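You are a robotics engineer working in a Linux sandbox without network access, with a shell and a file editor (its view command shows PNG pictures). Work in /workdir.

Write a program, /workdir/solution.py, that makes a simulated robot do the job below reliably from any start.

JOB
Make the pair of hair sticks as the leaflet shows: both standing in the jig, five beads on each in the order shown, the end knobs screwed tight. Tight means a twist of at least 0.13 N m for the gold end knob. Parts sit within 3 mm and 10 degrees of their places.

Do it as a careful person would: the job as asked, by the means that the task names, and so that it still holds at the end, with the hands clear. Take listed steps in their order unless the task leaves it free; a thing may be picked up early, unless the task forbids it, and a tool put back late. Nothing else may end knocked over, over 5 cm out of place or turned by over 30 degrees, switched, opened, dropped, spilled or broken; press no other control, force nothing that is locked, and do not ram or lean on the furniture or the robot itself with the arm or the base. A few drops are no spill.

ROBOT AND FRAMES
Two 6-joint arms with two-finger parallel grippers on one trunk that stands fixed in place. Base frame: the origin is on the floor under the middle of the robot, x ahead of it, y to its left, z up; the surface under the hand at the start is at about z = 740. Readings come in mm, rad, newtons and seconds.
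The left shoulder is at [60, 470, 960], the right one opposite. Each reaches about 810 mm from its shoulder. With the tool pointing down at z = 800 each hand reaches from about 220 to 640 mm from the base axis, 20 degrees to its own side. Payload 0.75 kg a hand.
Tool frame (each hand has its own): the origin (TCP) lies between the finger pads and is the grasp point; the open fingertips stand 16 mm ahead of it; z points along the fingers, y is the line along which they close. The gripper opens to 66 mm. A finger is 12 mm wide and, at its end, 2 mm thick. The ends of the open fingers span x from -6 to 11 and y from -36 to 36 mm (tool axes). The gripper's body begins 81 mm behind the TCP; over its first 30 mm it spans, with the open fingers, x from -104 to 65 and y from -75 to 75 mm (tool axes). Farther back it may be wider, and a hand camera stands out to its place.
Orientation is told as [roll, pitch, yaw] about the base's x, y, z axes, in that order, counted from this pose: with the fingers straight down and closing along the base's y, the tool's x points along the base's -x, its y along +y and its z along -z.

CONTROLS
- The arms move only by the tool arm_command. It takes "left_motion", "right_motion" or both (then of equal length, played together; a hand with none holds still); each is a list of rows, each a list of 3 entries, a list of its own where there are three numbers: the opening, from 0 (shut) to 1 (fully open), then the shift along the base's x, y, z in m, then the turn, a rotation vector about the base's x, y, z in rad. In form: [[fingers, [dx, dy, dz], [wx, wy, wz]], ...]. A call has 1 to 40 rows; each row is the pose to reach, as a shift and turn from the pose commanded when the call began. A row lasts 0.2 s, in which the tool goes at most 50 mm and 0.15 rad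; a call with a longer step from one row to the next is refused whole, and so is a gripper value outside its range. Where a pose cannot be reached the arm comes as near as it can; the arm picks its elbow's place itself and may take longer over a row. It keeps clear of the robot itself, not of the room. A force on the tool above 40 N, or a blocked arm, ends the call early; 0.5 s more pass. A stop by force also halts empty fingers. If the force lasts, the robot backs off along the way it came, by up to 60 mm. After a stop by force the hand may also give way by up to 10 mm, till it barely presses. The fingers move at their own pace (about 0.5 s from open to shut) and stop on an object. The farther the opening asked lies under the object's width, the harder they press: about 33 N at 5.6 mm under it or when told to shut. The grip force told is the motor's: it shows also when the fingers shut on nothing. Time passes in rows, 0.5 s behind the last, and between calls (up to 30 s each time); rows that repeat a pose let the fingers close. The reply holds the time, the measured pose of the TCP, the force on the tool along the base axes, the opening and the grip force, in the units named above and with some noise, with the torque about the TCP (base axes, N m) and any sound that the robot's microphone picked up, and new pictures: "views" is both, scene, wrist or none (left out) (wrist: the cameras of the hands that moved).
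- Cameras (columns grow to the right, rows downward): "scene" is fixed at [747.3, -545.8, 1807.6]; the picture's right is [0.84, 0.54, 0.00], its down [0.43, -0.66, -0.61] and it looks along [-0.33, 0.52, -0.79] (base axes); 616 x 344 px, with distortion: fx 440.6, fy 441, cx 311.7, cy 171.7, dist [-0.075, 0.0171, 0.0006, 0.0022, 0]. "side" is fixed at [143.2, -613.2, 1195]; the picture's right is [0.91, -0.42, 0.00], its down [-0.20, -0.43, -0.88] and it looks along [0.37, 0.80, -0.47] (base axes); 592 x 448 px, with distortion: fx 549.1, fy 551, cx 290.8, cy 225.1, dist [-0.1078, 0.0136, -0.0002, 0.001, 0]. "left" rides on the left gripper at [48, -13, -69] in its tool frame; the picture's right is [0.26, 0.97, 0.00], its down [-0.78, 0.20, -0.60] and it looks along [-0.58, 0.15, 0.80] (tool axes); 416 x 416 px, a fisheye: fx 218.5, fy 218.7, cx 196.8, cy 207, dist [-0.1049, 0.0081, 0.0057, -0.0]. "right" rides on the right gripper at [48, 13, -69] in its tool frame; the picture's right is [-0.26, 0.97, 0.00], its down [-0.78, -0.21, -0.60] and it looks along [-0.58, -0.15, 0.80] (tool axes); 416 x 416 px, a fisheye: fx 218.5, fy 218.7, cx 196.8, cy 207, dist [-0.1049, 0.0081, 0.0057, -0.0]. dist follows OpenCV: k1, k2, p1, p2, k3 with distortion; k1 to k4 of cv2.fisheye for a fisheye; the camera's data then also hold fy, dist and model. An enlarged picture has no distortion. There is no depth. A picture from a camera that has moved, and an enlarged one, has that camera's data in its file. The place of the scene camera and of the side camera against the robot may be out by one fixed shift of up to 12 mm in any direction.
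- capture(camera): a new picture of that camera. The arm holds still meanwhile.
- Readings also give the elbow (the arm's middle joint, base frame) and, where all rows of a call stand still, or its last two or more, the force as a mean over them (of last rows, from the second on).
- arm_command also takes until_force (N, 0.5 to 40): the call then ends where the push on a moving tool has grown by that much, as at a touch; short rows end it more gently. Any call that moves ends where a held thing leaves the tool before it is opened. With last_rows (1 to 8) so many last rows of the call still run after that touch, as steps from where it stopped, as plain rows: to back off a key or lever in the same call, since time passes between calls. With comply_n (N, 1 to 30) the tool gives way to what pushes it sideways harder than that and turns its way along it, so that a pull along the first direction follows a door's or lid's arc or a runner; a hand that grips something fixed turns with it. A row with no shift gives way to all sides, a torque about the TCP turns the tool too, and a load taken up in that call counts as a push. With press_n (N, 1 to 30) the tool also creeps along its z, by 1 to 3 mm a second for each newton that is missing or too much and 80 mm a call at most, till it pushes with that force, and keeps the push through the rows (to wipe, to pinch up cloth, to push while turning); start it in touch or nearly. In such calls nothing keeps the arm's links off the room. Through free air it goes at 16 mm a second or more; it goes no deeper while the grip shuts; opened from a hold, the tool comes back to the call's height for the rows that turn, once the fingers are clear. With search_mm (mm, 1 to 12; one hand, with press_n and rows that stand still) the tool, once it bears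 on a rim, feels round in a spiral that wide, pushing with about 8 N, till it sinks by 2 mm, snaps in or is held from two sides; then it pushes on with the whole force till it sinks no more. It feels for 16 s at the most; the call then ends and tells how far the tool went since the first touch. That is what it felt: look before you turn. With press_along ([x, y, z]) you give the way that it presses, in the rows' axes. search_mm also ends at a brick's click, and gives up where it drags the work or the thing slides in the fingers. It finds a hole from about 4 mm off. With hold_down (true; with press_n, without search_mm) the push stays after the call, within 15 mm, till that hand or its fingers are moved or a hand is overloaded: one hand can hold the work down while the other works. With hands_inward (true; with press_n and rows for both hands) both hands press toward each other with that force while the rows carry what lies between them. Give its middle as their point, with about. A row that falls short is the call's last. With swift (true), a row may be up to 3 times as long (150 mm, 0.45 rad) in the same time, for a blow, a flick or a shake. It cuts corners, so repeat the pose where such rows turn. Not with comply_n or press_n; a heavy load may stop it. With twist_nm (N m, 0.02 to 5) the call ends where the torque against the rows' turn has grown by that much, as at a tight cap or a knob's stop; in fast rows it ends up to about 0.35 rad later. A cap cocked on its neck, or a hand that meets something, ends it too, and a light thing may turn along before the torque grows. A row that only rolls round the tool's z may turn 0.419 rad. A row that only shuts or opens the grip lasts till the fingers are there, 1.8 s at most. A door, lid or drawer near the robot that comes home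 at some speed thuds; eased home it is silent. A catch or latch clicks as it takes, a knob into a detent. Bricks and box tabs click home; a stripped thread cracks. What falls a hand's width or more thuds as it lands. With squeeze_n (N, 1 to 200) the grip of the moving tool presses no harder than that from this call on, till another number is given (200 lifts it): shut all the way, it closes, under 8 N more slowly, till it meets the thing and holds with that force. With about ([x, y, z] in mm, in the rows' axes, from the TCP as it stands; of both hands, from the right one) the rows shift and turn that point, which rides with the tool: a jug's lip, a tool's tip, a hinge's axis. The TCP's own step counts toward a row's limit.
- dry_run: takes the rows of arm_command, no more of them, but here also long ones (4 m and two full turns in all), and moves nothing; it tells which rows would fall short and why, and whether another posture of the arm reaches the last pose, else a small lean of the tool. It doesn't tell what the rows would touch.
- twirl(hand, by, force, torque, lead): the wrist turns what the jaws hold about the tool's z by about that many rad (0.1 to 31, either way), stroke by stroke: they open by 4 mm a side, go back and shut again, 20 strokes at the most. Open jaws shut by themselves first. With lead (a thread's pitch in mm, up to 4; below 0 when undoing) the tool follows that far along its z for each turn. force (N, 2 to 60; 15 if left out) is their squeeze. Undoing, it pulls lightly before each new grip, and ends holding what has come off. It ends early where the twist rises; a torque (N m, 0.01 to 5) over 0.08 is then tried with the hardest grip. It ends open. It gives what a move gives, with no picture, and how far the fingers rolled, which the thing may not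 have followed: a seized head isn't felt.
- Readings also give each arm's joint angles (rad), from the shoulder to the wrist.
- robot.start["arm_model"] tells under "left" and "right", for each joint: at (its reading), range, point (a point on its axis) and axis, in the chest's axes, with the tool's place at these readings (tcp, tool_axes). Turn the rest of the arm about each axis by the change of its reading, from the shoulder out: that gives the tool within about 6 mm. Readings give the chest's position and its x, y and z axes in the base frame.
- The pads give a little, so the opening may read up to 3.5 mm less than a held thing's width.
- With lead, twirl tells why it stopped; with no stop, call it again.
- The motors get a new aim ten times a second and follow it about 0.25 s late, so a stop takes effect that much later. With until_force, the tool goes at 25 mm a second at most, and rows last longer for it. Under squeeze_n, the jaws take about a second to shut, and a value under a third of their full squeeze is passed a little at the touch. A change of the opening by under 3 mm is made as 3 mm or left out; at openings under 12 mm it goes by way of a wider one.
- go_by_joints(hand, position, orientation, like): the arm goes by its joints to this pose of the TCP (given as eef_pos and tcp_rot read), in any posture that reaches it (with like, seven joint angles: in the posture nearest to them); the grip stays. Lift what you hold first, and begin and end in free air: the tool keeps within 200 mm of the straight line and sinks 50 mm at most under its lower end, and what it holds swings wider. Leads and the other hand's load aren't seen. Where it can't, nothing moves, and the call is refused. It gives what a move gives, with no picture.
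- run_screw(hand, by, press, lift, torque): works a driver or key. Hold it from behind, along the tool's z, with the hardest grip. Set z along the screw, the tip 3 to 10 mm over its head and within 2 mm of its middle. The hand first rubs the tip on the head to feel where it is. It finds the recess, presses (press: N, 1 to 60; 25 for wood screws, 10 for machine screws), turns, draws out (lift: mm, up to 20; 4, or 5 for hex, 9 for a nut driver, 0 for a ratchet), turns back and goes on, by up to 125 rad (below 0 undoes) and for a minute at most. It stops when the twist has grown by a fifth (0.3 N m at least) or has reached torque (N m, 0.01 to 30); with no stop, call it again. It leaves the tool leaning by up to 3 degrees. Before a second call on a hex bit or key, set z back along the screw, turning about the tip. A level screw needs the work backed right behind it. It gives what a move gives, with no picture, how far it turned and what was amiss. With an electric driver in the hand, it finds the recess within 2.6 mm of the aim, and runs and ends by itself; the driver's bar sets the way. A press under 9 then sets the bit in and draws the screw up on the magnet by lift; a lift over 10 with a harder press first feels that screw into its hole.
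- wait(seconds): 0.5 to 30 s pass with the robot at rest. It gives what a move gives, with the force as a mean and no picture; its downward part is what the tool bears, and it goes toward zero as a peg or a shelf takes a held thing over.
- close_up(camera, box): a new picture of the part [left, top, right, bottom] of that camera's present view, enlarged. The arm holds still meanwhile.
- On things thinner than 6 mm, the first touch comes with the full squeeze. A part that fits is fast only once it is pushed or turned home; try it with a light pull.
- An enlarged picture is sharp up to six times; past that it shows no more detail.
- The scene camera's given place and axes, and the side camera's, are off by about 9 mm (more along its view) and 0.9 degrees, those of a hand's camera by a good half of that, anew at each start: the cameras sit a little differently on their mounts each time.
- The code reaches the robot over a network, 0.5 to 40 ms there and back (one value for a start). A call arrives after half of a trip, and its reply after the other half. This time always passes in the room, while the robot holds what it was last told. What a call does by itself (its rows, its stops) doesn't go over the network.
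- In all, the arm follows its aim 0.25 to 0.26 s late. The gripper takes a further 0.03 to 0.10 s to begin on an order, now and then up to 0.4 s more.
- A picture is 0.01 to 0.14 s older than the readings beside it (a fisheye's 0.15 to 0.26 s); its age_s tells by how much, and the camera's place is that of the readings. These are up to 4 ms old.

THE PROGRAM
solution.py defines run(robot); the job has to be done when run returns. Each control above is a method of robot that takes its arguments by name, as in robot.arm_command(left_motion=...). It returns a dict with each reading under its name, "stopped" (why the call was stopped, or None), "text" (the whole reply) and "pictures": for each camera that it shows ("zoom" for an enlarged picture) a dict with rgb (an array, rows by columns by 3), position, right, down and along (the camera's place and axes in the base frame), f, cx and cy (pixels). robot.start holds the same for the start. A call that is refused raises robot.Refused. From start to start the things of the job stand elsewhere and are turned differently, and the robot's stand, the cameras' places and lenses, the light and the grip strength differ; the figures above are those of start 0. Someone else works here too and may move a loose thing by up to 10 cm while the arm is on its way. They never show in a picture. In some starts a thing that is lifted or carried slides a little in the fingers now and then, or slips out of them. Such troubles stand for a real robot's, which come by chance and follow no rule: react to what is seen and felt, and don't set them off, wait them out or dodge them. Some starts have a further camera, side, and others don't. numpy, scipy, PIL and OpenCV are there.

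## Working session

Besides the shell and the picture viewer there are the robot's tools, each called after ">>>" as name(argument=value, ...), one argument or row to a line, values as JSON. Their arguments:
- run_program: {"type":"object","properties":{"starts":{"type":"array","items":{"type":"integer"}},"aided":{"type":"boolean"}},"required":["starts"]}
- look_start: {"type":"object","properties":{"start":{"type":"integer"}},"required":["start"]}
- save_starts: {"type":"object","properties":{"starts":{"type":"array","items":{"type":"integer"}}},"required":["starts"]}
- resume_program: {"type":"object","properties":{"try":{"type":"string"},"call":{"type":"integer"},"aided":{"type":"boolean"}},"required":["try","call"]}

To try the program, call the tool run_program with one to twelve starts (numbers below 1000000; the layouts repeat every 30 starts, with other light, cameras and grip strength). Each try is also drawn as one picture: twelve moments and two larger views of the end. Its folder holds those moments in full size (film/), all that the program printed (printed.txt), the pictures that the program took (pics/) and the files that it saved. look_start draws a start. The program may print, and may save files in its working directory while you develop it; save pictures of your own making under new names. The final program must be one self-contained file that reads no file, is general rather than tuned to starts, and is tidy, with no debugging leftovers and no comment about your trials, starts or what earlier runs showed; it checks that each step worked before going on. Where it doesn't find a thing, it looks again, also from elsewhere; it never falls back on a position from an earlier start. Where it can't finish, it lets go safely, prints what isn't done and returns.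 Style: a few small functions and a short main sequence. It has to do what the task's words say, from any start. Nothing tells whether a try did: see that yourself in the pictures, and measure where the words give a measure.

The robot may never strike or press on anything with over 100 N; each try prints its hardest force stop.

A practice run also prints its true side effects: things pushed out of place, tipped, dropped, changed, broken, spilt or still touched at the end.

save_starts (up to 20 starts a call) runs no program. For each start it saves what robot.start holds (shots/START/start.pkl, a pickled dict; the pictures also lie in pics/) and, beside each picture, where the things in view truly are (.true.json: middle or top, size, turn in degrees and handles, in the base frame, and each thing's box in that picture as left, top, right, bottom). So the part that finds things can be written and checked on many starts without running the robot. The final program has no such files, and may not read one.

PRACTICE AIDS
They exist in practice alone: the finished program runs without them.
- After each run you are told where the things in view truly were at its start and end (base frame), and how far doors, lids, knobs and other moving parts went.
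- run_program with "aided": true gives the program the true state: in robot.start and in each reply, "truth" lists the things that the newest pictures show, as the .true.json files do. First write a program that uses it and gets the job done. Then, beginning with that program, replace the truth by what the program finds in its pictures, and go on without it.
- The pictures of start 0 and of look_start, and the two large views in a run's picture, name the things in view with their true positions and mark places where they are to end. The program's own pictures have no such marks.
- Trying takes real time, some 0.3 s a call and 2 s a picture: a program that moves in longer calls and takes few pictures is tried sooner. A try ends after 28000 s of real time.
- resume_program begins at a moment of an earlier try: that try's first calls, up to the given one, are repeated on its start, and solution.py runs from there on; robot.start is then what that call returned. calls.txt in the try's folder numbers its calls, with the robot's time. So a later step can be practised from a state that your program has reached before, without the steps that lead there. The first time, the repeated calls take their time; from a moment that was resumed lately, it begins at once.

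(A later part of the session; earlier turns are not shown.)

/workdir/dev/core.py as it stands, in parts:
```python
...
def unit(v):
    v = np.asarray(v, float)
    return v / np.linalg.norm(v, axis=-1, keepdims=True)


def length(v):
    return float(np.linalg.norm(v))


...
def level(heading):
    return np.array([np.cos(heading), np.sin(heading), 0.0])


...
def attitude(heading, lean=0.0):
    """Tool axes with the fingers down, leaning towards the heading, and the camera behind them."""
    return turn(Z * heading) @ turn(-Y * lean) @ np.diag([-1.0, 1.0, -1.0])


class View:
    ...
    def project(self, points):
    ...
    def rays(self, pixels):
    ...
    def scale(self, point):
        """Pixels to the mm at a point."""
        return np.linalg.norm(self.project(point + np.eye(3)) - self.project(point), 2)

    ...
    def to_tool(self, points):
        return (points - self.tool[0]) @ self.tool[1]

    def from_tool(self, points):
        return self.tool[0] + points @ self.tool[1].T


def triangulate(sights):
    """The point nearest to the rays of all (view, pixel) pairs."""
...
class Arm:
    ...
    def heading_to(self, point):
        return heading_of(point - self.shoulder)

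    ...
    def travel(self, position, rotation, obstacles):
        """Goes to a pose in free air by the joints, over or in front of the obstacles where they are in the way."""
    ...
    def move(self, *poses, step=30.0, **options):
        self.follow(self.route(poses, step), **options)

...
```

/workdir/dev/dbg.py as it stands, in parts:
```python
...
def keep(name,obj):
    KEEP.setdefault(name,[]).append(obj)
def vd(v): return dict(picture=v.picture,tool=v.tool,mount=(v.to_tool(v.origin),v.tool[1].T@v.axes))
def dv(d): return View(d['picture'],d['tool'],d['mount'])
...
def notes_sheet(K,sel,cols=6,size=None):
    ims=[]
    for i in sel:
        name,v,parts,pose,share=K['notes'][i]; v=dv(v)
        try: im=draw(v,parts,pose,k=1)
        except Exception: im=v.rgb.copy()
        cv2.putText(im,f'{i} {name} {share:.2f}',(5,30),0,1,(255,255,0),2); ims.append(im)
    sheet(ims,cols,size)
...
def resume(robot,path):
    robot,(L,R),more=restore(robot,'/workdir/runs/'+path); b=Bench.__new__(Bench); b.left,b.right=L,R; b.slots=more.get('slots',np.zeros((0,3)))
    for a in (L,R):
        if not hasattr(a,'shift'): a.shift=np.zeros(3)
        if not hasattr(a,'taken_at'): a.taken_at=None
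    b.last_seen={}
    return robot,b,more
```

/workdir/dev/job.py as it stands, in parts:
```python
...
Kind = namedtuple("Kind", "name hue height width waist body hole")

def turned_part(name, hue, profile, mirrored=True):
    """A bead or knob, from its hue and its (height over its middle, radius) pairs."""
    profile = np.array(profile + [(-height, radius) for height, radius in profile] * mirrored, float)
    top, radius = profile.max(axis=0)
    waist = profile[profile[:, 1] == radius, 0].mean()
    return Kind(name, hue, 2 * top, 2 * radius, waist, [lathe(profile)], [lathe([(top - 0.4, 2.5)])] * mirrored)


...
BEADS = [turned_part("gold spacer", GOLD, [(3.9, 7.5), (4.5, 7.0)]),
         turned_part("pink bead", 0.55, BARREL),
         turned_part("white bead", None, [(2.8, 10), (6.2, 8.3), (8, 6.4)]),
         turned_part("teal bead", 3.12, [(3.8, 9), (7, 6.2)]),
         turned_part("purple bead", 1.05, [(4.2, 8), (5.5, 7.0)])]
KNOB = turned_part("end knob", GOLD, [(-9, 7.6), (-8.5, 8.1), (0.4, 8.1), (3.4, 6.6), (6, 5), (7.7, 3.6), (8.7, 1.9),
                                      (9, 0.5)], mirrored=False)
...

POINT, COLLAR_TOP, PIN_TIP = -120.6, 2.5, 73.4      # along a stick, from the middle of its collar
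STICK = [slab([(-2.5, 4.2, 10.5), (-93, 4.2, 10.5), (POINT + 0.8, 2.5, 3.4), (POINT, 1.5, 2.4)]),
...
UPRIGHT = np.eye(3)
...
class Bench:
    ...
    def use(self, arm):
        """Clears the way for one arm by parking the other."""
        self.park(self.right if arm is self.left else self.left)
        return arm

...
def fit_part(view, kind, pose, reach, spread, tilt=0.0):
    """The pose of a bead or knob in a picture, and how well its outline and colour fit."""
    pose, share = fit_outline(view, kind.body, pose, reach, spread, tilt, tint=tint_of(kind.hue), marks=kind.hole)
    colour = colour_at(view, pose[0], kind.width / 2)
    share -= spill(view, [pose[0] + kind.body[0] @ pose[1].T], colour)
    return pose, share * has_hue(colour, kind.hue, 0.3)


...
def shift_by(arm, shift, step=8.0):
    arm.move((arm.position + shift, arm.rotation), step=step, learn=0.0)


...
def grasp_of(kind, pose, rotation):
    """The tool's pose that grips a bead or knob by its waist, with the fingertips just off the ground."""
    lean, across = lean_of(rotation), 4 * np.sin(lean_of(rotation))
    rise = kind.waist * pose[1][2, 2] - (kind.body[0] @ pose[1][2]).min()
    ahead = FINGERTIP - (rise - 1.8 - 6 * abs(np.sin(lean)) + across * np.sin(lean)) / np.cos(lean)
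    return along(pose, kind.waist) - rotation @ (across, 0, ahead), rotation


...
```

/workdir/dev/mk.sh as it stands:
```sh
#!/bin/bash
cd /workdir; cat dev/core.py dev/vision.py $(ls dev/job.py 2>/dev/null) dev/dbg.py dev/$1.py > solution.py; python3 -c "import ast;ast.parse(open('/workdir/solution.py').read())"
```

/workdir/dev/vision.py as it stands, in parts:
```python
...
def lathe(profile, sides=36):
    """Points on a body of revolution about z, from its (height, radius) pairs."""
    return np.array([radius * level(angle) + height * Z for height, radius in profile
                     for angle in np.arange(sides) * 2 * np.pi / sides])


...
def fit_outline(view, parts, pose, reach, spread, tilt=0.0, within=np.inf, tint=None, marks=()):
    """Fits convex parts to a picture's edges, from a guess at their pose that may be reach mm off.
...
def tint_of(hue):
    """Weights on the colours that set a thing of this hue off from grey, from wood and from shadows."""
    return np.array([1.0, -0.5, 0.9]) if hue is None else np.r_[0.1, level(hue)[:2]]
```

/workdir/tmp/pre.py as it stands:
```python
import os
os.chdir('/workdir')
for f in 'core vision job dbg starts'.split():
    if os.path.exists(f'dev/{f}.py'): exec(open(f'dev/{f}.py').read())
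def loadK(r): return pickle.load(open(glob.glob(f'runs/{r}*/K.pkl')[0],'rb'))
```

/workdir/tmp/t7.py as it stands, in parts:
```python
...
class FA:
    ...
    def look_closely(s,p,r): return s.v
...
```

```bash
cd /workdir && head -105 runs/027_start0/printed.txt | cut -c1-130; python3 -c "
exec(open('/workdir/tmp/pre.py').read())
K=loadK('027'); N=K['notes']; sel=[i for i,n in enumerate(N) if n[0] in ('held','near','on')]; print(len(sel)); notes_sheet(K,sel[:30],6,266)"
```

```text
=== gold spacer 0
seen gold spacer [ 394.67 -150.81  744.44] 0.0 [0.8  0.39 0.  ]
seen gold spacer [ 394.64 -151.04  744.44] 0.0 [0.78 0.39 0.  ]
near [ 394.18 -151.29  745.75] 0.87
at [-0.14  0.    0.35] [ 1.21 -0.08 15.02]
held [ 1.21 -0.   15.02] [ 0.27  0.36 15.8 ] [-0.01 -0.03  1.  ] 0.8 13.4
put [ 0.68 -0.23 -1.11] [-3.9 -5.9 -0.2]
seen gold spacer [348.53  47.37 741.07] 0.0 [0.71 0.38 0.  ]
seen gold spacer [348.17  45.07 740.87] 0.0 [0.78 0.39 0.  ]
near [347.59  45.59 741.59] 0.89
at [0.28 0.84 0.56] [ 1.52 -0.81 15.79]
held [ 1.52 -0.   15.79] [ 0.91  0.57 16.02] [-0.01  0.04  1.  ] 0.64 13.4
tip [466.65  28.61 936.67] [-0.72  0.79 -0.55] [0.18, 0.14, 0.21]
held [ 0.91  0.57 16.02] [ 0.6   0.35 16.9 ] [-0.    0.01  1.  ] 0.69 13.4
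ease 0 0 [ 0.89 -0.36  0.89] [ 2.3 -2.2  0.7] 13.4
down [ -0.16  -0.4  -43.74] [ 1.7 -3.5  0.5] 13.4
on pin [-0.29 -0.21  0.28] 0.5
=== gold spacer 400.4
seen gold spacer [481.82 -92.6  744.47] 0.0 [0.76 0.44 0.  ]
seen gold spacer [480.72 -92.   745.16] 0.0 [0.76 0.58 0.  ]
near [480.48 -92.36 746.12] 0.84
at [-0.08 -0.46  0.07] [ 0.74  0.03 14.87]
held [ 0.74  0.   14.87] [ 0.3   0.69 15.69] [ 0.   -0.01  1.  ] 0.73 13.8
put [ 0.54  1.25 -2.24] [ 1.4  1.3 -0.5]
seen gold spacer [348.01  47.12 741.06] 0.0 [0.7  0.37 0.  ]
seen gold spacer [347.59  45.38 740.35] 0.0 [0.75 0.35 0.  ]
near [347.25  45.72 741.44] 0.86
at [0.6  0.03 0.14] [ 1.56 -0.56 14.7 ]
held [ 1.56 -0.   14.7 ] [ 1.36  0.58 15.58] [-0.04  0.01  1.  ] 0.71 13.4
tip [468.68 107.49 937.8 ] [-0.3  -0.24  0.02] [0.07, 0.2, 0.26]
held [ 1.36  0.58 15.58] [ 0.88  0.34 15.64] [-0.06  0.    1.  ] 0.71 13.4
ease 0 0 [-0.25 -0.45  0.34] [ 1.8 -3.2  0.5] 13.4
down [  0.23  -0.3  -45.73] [ 5.3 -4.1  1.1] 13.4
on pin [ 0.32  0.89 -0.39] 0.68
checkpoint b0 call 273
=== pink bead 514.9
seen pink bead [391.09 -48.12 751.33] 0.0 [0.94 0.  ]
seen pink bead [390.5  -46.1  750.23] 0.0 [0.93 0.  ]
near [390.76 -46.27 749.33] 0.95
at [0.77 0.05 0.39] [ 2.24 -0.7  12.47]
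held [ 2.24 -0.   12.47] [ 1.54  0.33 13.75] [-0.01  0.02  1.  ] 0.41 16.3
tip [466.98  28.04 935.39] [-0.39  0.22 -1.83] [0.46, 0.85, 0.39]
held [ 1.54  0.33 13.75] [ 1.67  0.15 13.84] [-0.03  0.02  1.  ] 0.58 16.3
ease 0 0 [0.58 0.1  1.54] [ 3.  -3.4  0.8] 16.3
down [ -0.13   1.07 -43.79] [ 0.9 -1.6 -0.6] 16.3
on pin [-0.12  0.39  0.52] 0.83
=== pink bead 585.7
seen pink bead [ 371.88 -193.29  750.56] 0.0 [0.94 0.  ]
seen pink bead [ 373.31 -193.03  749.39] 0.0 [0.9 0. ]
near [ 372.6  -193.06  750.  ] 0.91
at [ 0.81 -0.37  0.62] [ 2.13  0.48 12.41]
held [ 2.13  0.   12.41] [ 1.67  0.69 13.29] [-0.03 -0.01  1.  ] 0.53 16.3
put [ 1.36  0.99 -0.3 ] [-0.6 -2.2  0.4]
seen pink bead [350.23  47.85 745.9 ] 0.0 [0.99 0.  ]
seen pink bead [349.89  47.58 744.93] 0.0 [0.88 0.  ]
near [349.47  48.12 745.76] 0.78
at [ 0.53 -0.29  0.62] [ 1.9  -0.26 12.47]
held [ 1.9  -0.   12.47] [ 2.66 -0.03 12.65] [-0.01  0.02  1.  ] 0.45 16.3
tip [468.73 107.25 937.2 ] [-0.25 -0.49 -0.58] [0.07, 0.07, 0.13]
held [ 2.66 -0.03 12.65] [ 2.43  0.31 13.32] [-0.01  0.01  1.  ] 0.6 16.3
ease 0 0 [ 0.56  0.11 -2.55] [ 1.7 -0.5 -1.9] 16.3
down [  0.78  -0.56 -44.65] [ 4.3 -3.7  0.5] 16.3
on pin [-0.95  0.04  0.  ] 0.83
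checkpoint b1 call 359
=== white bead 688.5
seen white bead [371.72 -87.11 748.37] 0.0 [0.96]
seen white bead [370.49 -88.94 747.26] 0.0 [0.96]
near [370.65 -89.04 747.71] 0.59
at [0.21 0.58 1.15] [ 1.86 -0.5  12.38]
the white bead has shifted in the left hand
put [ 1.19 -2.26 -0.16] [-0.1  0.  -0.7]
seen white bead [ 419.39 -216.98  747.79] 0.0 [0.96]
seen white bead [ 419.55 -216.86  748.13] 0.0 [0.93]
near [ 419.44 -217.01  748.42] 0.87
at [0.12 0.84 0.82] [ 1.99 -0.69 11.6 ]
the white bead has shifted in the right hand
put [3.08 1.24 0.09] [-1.5 -1.6  2.2]
seen white bead [376.53 -88.89 748.2 ] 0.0 [0.94]
seen white bead [375.25 -90.89 747.4 ] 0.0 [0.94]
near [375.27 -90.73 747.61] 0.51
at [ 0.33 -0.75  1.7 ] [ 3.27  0.09 12.33]
the white bead has shifted in the left hand
put [ 0.41 -1.15 -0.33] [-3.8  6.3  0.9]
seen white bead [ 418.2  -216.31  747.74] 0.0 [0.94]
seen white bead [ 418.35 -216.29  747.68] 0.0 [0.95]
near [ 418.51 -216.42  748.16] 0.83
at [-0.46  0.11  1.15] [ 1.25 -0.35 12.19]
the white bead has shifted in the right hand
put [1.85 1.5  0.03] [-1.  -0.9  1.7]
seen white bead [377.66 -87.59 748.38] 0.0 [0.96]
seen white bead [376.54 -89.71 747.38] 0.0 [0.92]
near [376.51 -89.83 747.96] 0.58
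at [ 0.2  -0.16  1.4 ] [ 2.58 -0.1  12.32]
the white bead has shifted in the left hand
put [ 0.45 -1.81 -0.14] [-2.3  5.8  0.6]
seen white bead [ 418.73 -215.93  748.1 ] 0.0 [0.92]
seen white bead [ 418.6  -216.31  747.9 ] 0.0 [0.94]
near [ 418.67 -215.98  748.38] 0.88
at [0.15 0.89 0.74] [ 2.05 -0.66 11.51]
the white bead has shifted in the right hand
put [1.68 2.07 0.1 ] [-0.3  0.   4. ]
Traceback (most recent call last):
34
```

View /workdir/tmp/m.png

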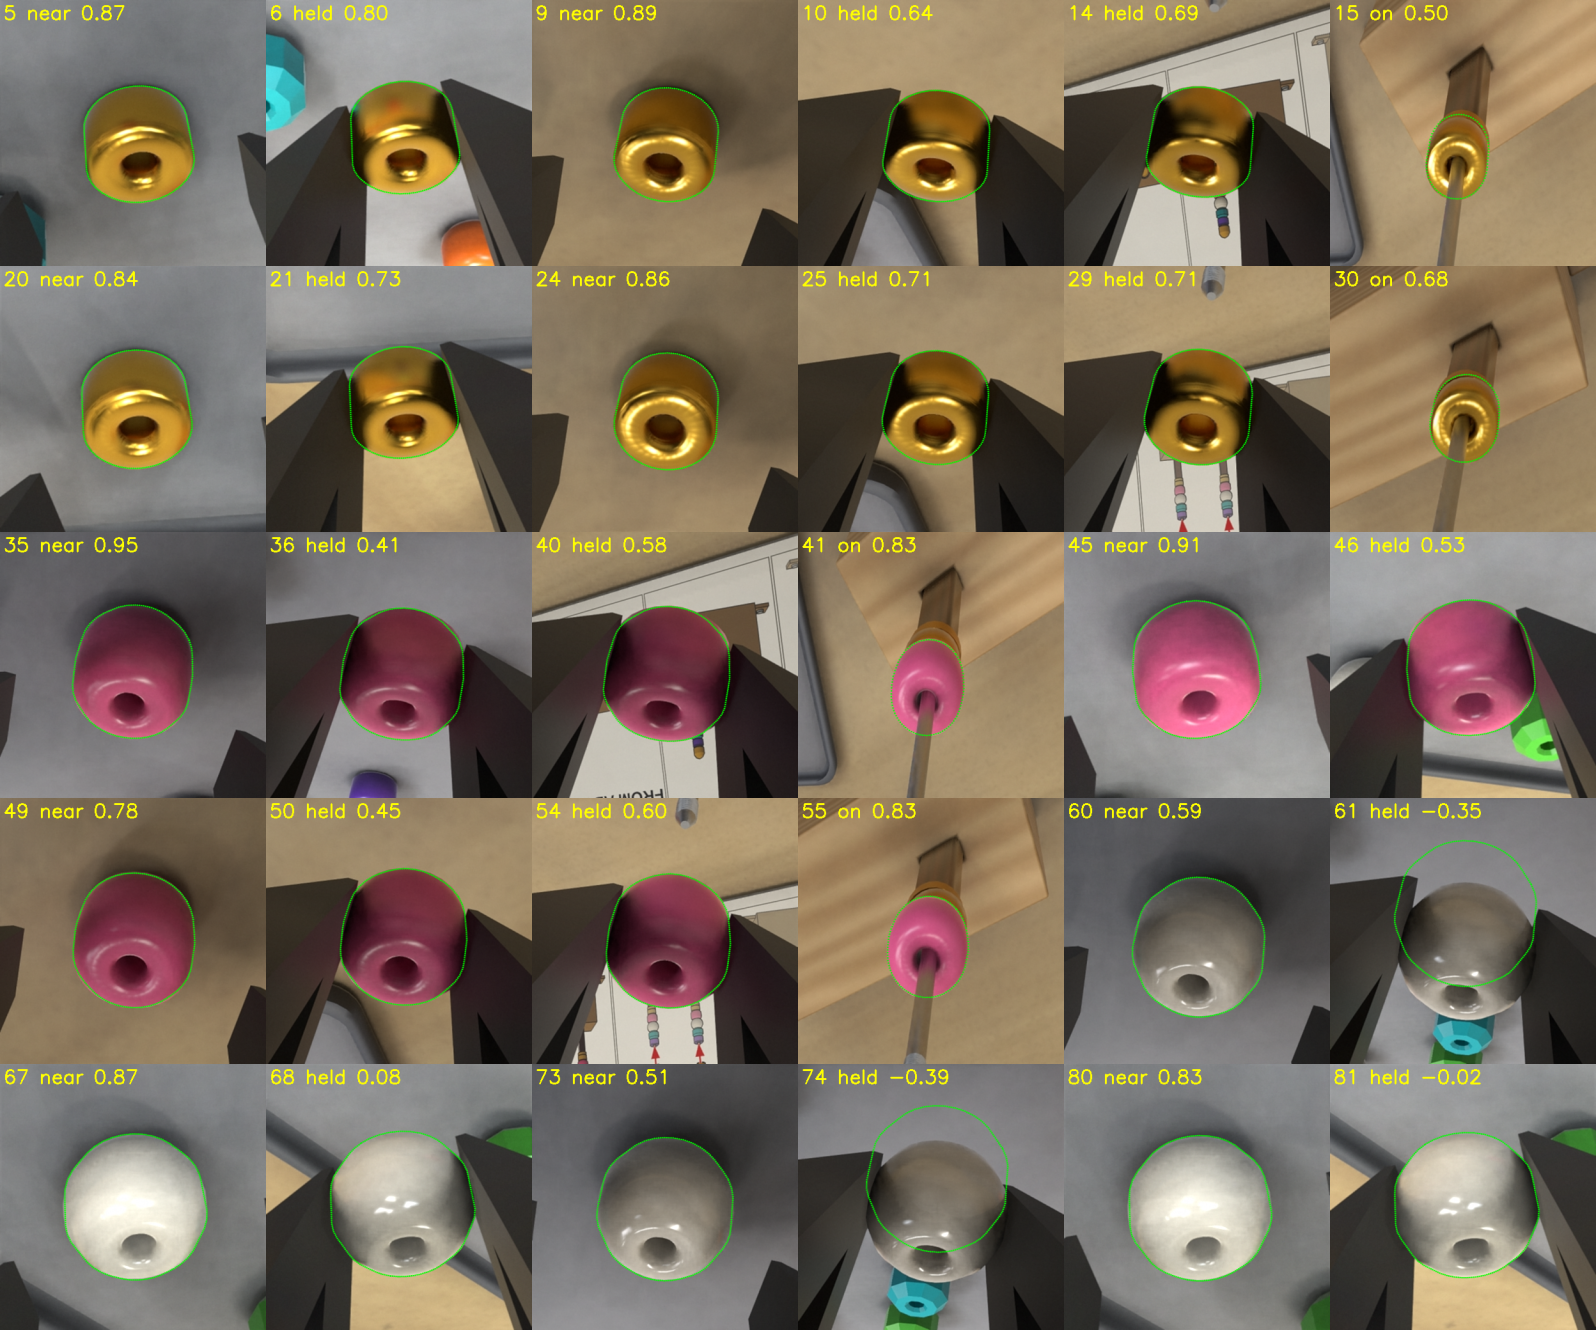

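```bash
cd /workdir && python3 - <<'E'
p='dev/vision.py'; s=open(p).read()
s=s.replace('''    """Weights on the colours that set a thing of this hue off from grey, from wood and from shadows."""
    return np.array([1.0, -0.5, 0.9]) if hue is None else np.r_[0.1, level(hue)[:2]]''','''    """Weights on the colours that set a thing of this hue off from grey, from wood and from shadows."""
    return None if hue is None else np.r_[0.1, level(hue)[:2]]''')
open(p,'w').write(s)
E
cat > dev/e17.py <<'E'
def main(robot):
    robot,b,more=resume(robot,'023_start0/ck_sticks.pkl')
    T=[(BEADS[0],(394,-151,747)),(BEADS[1],(373,-193,750)),(BEADS[2],(419,-216,749)),(BEADS[3],(350,-130,749)),(BEADS[4],(329,-171,748)),(BEADS[3],(415,-111,749)),(BEADS[4],(460,-133,748)),(KNOB,(536,311,755)),(KNOB,(535,266,755))]
    for kind,p in T:
        A=b.left if kind is KNOB else b.right; b.use(A); A.opening=60
        pose=(np.array(p,float),UPRIGHT); R=attitude(A.heading_to(pose[0]),0.3); g=grasp_of(kind,pose,R)[0]
        A.travel(g+45*Z,R,b.obstacles); V=[]
        for s in (-40,40,0):
            A.move((g+28*Z+s*R[:,1]+(s!=0)*15*unit(np.cross(R[:,1],Z))*0,R),step=10); V.append(vd(A.look_closely(pose[0],22)))
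        keep('cal',(kind.name,p,V))
        shift_by(A,30*Z,20)
E
dev/mk.sh e17
```

```text
(no output)
```

>>> resume_program(
  try="023_start0",
  call=168,
)

```text
start 0: the program ran to its end; ended at 399 s after 73 calls; force stops 0; side effects: none; picture: runs/028_start0/film.png
truly, at the start (base frame, mm): brown hair stick middle [388.0, 302.0, 764.0], turned 0.0 degrees; gold spacer bead middle [402.0, -141.0, 748.0], turned -116.0 degrees; pink barrel bead middle [398.0, -37.0, 751.0], turned -116.0 degrees; white pearl bead middle [426.0, -205.0, 752.0], turned -116.0 degrees; teal faceted bead middle [422.0, -100.0, 751.0], turned -116.0 degrees; purple drum bead middle [337.0, -160.0, 749.0], turned -116.0 degrees; brown hair stick middle [436.0, 302.0, 764.0], turned 0.0 degrees; gold spacer bead middle [488.0, -81.0, 748.0], turned -116.0 degrees; pink barrel bead middle [382.0, -182.0, 751.0], turned -116.0 degrees; white pearl bead middle [378.0, -78.0, 752.0], turned -116.0 degrees; teal faceted bead middle [357.0, -119.0, 751.0], turned -116.0 degrees; purple drum bead middle [467.0, -122.0, 749.0], turned -116.0 degrees; gold end knob middle [539.0, 323.0, 757.0], turned -91.0 degrees; gold end knob middle [537.0, 277.0, 757.0], turned -90.0 degrees; orange barrel bead middle [443.0, -59.0, 751.0], turned -116.0 degrees; bead tray middle [412.0, -121.0, 744.0], turned -116.0 degrees
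truly, at the end (base frame, mm): brown hair stick middle [472.0, 41.0, 841.0], turned 90.0 degrees; gold spacer bead middle [402.0, -141.0, 748.0], turned -116.0 degrees; pink barrel bead middle [398.0, -37.0, 751.0], turned -116.0 degrees; white pearl bead middle [420.0, -175.0, 752.0], turned -116.0 degrees; teal faceted bead middle [422.0, -100.0, 751.0], turned -116.0 degrees; purple drum bead middle [337.0, -160.0, 749.0], turned -116.0 degrees; brown hair stick middle [472.0, 120.0, 841.0], turned 90.0 degrees; gold spacer bead middle [488.0, -81.0, 748.0], turned -116.0 degrees; pink barrel bead middle [382.0, -182.0, 751.0], turned -116.0 degrees; white pearl bead middle [378.0, -78.0, 752.0], turned -116.0 degrees; teal faceted bead middle [357.0, -119.0, 751.0], turned -116.0 degrees; purple drum bead middle [467.0, -122.0, 749.0], turned -116.0 degrees; gold end knob middle [539.0, 323.0, 757.0], turned -91.0 degrees; gold end knob middle [537.0, 277.0, 757.0], turned -90.0 degrees; green faceted bead middle [447.0, -163.0, 751.0], turned -116.0 degrees; bead tray middle [412.0, -121.0, 744.0], turned -116.0 degrees
```

```bash
cd /workdir && cat > tmp/t9.py <<'E'
exec(open('/workdir/tmp/pre.py').read())
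K=loadK('028'); KD={k.name:k for k in BEADS+[KNOB]}
for name,p,V in K['cal']:
    k=KD[name]; S=[]; P=[]
    for v in V:
        v=dv(v); pose,sh=fit_part(v,k,(np.array(p,float),UPRIGHT),6,6.0); S.append((v,v.project(pose[0]))); P.append((pose[0],sh))
    try: t=triangulate(S)
    except Trouble: print(name,'x'); continue
    print(name,t,'bottom',round(t[2]-k.height/2,1),'res',np.array([length(np.cross(t-v.origin,v.rays(px))) for v,px in S]),'scale',np.array([100*length(t-v.origin)/length(q-v.origin) for (v,_),(q,_) in zip(S,P)]),np.array([s for _,s in P]))
E
python3 tmp/t9.py
```

```text
gold spacer [ 393.88 -151.97  746.85] bottom 742.4 res [0.17 0.08 0.09] scale [97.63 98.08 98.29] [0.89 0.87 0.81]
pink bead [ 372.51 -192.97  749.26] bottom 742.3 res [0.05 0.13 0.16] scale [100.72 100.93 101.05] [0.92 0.92 0.91]
white bead x
teal bead [ 349.46 -128.92  749.18] bottom 742.2 res [0.14 0.11 0.03] scale [98.41 98.47 98.33] [0.79 0.77 0.84]
purple bead [ 328.23 -169.92  747.73] bottom 742.2 res [0.1  0.11 0.2 ] scale [ 99.83  99.85 100.04] [0.93 0.95 0.96]
teal bead [ 415.01 -111.24  749.79] bottom 742.8 res [0.13 0.09 0.2 ] scale [97.9  97.73 98.19] [0.77 0.84 0.76]
purple bead [ 459.37 -134.35  748.01] bottom 742.5 res [0.12 0.01 0.12] scale [99.67 99.72 99.93] [0.92 0.95 0.96]
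end knob [540.33 310.25 758.38] bottom 749.4 res [0.06 0.05 0.01] scale [96.81 96.77 97.08] [0.81 0.83 0.93]
end knob [537.29 264.45 758.08] bottom 749.1 res [0.08 0.05 0.13] scale [96.91 97.18 96.94] [0.84 0.75 0.94]
```

```bash
cd /workdir && python3 - <<'E'
p='dev/job.py'; s=open(p).read()
a=s.index('def turned_part'); b=s.index('POINT, COLLAR_TOP')
s=s[:a]+'''def turned_part(name, hue, scale, profile, drilled=True):
    """A bead or knob, from its (height over its middle, radius) pairs; its outline is smaller by the scale."""
    profile = np.array(profile + [(-height, radius) for height, radius in profile] * drilled, float)
    top, radius = profile.max(axis=0)
    waist = profile[profile[:, 1] == radius, 0].mean()
    return Kind(name, hue, 2 * top, 2 * radius, waist, [lathe(scale * profile)],
                [lathe([(scale * top - 0.4, 2.5)])] * drilled)


GOLD, WOOD = -1.3, -1.05
BARREL = [(0, 9), (4.2, 8.7), (6.4, 7.3), (7, 6.3)]
BEADS = [turned_part("gold spacer", GOLD, 0.98, [(3.9, 7.5), (4.5, 7.0)]),
         turned_part("pink bead", 0.55, 1.01, BARREL),
         turned_part("white bead", None, 0.975, [(2.8, 10), (6.2, 8.3), (8, 6.4)]),
         turned_part("teal bead", 3.12, 0.98, [(3.8, 9), (7, 6.2)]),
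         turned_part("purple bead", 1.05, 1.0, [(4.2, 8), (5.5, 7.0)])]
KNOB = turned_part("end knob", GOLD, 0.97, [(-9, 7.6), (-8.5, 8.1), (0.4, 8.1), (3.4, 6.6), (6, 5), (7.7, 3.6),
                                            (8.7, 1.9), (9, 0.5)], drilled=False)
LOOKALIKES = [[BEADS[0], KNOB, turned_part("orange bead", -0.95, 1.01, BARREL)], [BEADS[1], BEADS[4]]]

'''+s[b:]
open(p,'w').write(s)
E
cat > tmp/t10.py <<'E'
exec(open('/workdir/tmp/pre.py').read())
N=loadK('027')['notes']; KD={k.name:k for k in BEADS+[KNOB]}; k=None; R=[]
for i,(name,v,parts,pose,sh) in enumerate(N):
    if name in KD: k=KD[name]
    if name=='near':
        v=dv(v); p,s=fit_part(v,k,pose,4,3.); near=p; print(i,k.name,'near bottom',round(p[0][2]-k.height/2,1),round(s,2))
    if name=='held':
        v=dv(v); g=(v.from_tool(np.array([1.5,0,16-(k.height/2-3)])),UPRIGHT); out=[]
        for tint in (None,tint_of(k.hue)):
            p,s=fit_outline(v,k.body,g,3,1.5,0.05,tint=tint,marks=k.hole); out+= [v.to_tool(p[0]),p[1][:2,2],round(s,2)]
        print('   ',i,*out)
E
python3 tmp/t10.py | head -42
```

```text
5 gold spacer near bottom 742.6 0.91
    6 [ 1.35  0.55 14.04] [-0.01 -0.01] 0.9 [ 1.07  0.54 14.42] [-0.01 -0.02] 0.81
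9 gold spacer near bottom 738.5 0.93
    10 [ 1.71  0.42 14.42] [-0.    0.02] 0.87 [ 1.43  0.46 15.31] [ 0.01 -0.02] 0.74
    14 [ 1.6   0.51 14.78] [-0.01  0.  ] 0.9 [ 1.46  0.52 15.1 ] [0. 0.] 0.71
20 gold spacer near bottom 743.1 0.85
    21 [ 1.13  0.56 13.81] [-0.01 -0.01] 0.85 [ 0.89  0.56 14.21] [ 0.   -0.01] 0.77
24 gold spacer near bottom 738.5 0.86
    25 [ 2.39  0.39 13.52] [-0.01  0.01] 0.9 [ 2.16  0.39 13.98] [-0.01  0.04] 0.71
    29 [ 2.44  0.37 13.4 ] [-0.01  0.01] 0.86 [ 2.16  0.34 14.02] [-0.04  0.  ] 0.71
35 pink bead near bottom 741.6 0.94
    36 [ 1.53  0.38 14.08] [-0.02  0.01] 0.81 [ 1.43  0.27 14.26] [-0.02  0.02] 0.75
    40 [ 1.51  0.49 14.15] [-0.03  0.01] 0.83 [ 1.35  0.33 14.39] [-0.02  0.02] 0.8
45 pink bead near bottom 742.4 0.89
    46 [ 1.48  0.58 13.67] [-0.03 -0.  ] 0.81 [ 1.49  0.71 13.65] [-0.03 -0.01] 0.8
49 pink bead near bottom 738.5 0.88
    50 [ 2.3   0.41 13.31] [-0.02  0.01] 0.81 [ 2.22  0.3  13.43] [-0.01  0.02] 0.79
    54 [ 2.23  0.43 13.61] [-0.02  0.  ] 0.81 [ 2.2   0.34 13.68] [-0.01  0.01] 0.76
60 white bead near bottom 741.4 0.66
    61 [ 0.49  0.4  11.53] [-0. -0.] 0.93 [ 0.49  0.4  11.53] [-0. -0.] 0.93
67 white bead near bottom 742.2 0.88
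    68 [2.76 0.63 9.54] [ 0.01 -0.  ] 0.97 [2.76 0.63 9.54] [ 0.01 -0.  ] 0.97
73 white bead near bottom 741.3 0.59
    74 [ 3.36  0.36 10.52] [-0.01 -0.  ] 0.94 [ 3.36  0.36 10.52] [-0.01 -0.  ] 0.94
80 white bead near bottom 741.9 0.88
    81 [ 1.84  0.59 10.25] [0.01 0.  ] 0.98 [ 1.84  0.59 10.25] [0.01 0.  ] 0.98
86 white bead near bottom 741.7 0.64
    87 [ 3.11  0.34 10.74] [0. 0.] 0.92 [ 3.11  0.34 10.74] [0. 0.] 0.92
93 white bead near bottom 742.2 0.88
    94 [3.38 0.63 9.55] [0.01 0.  ] 0.94 [3.38 0.63 9.55] [0.01 0.  ] 0.94
```

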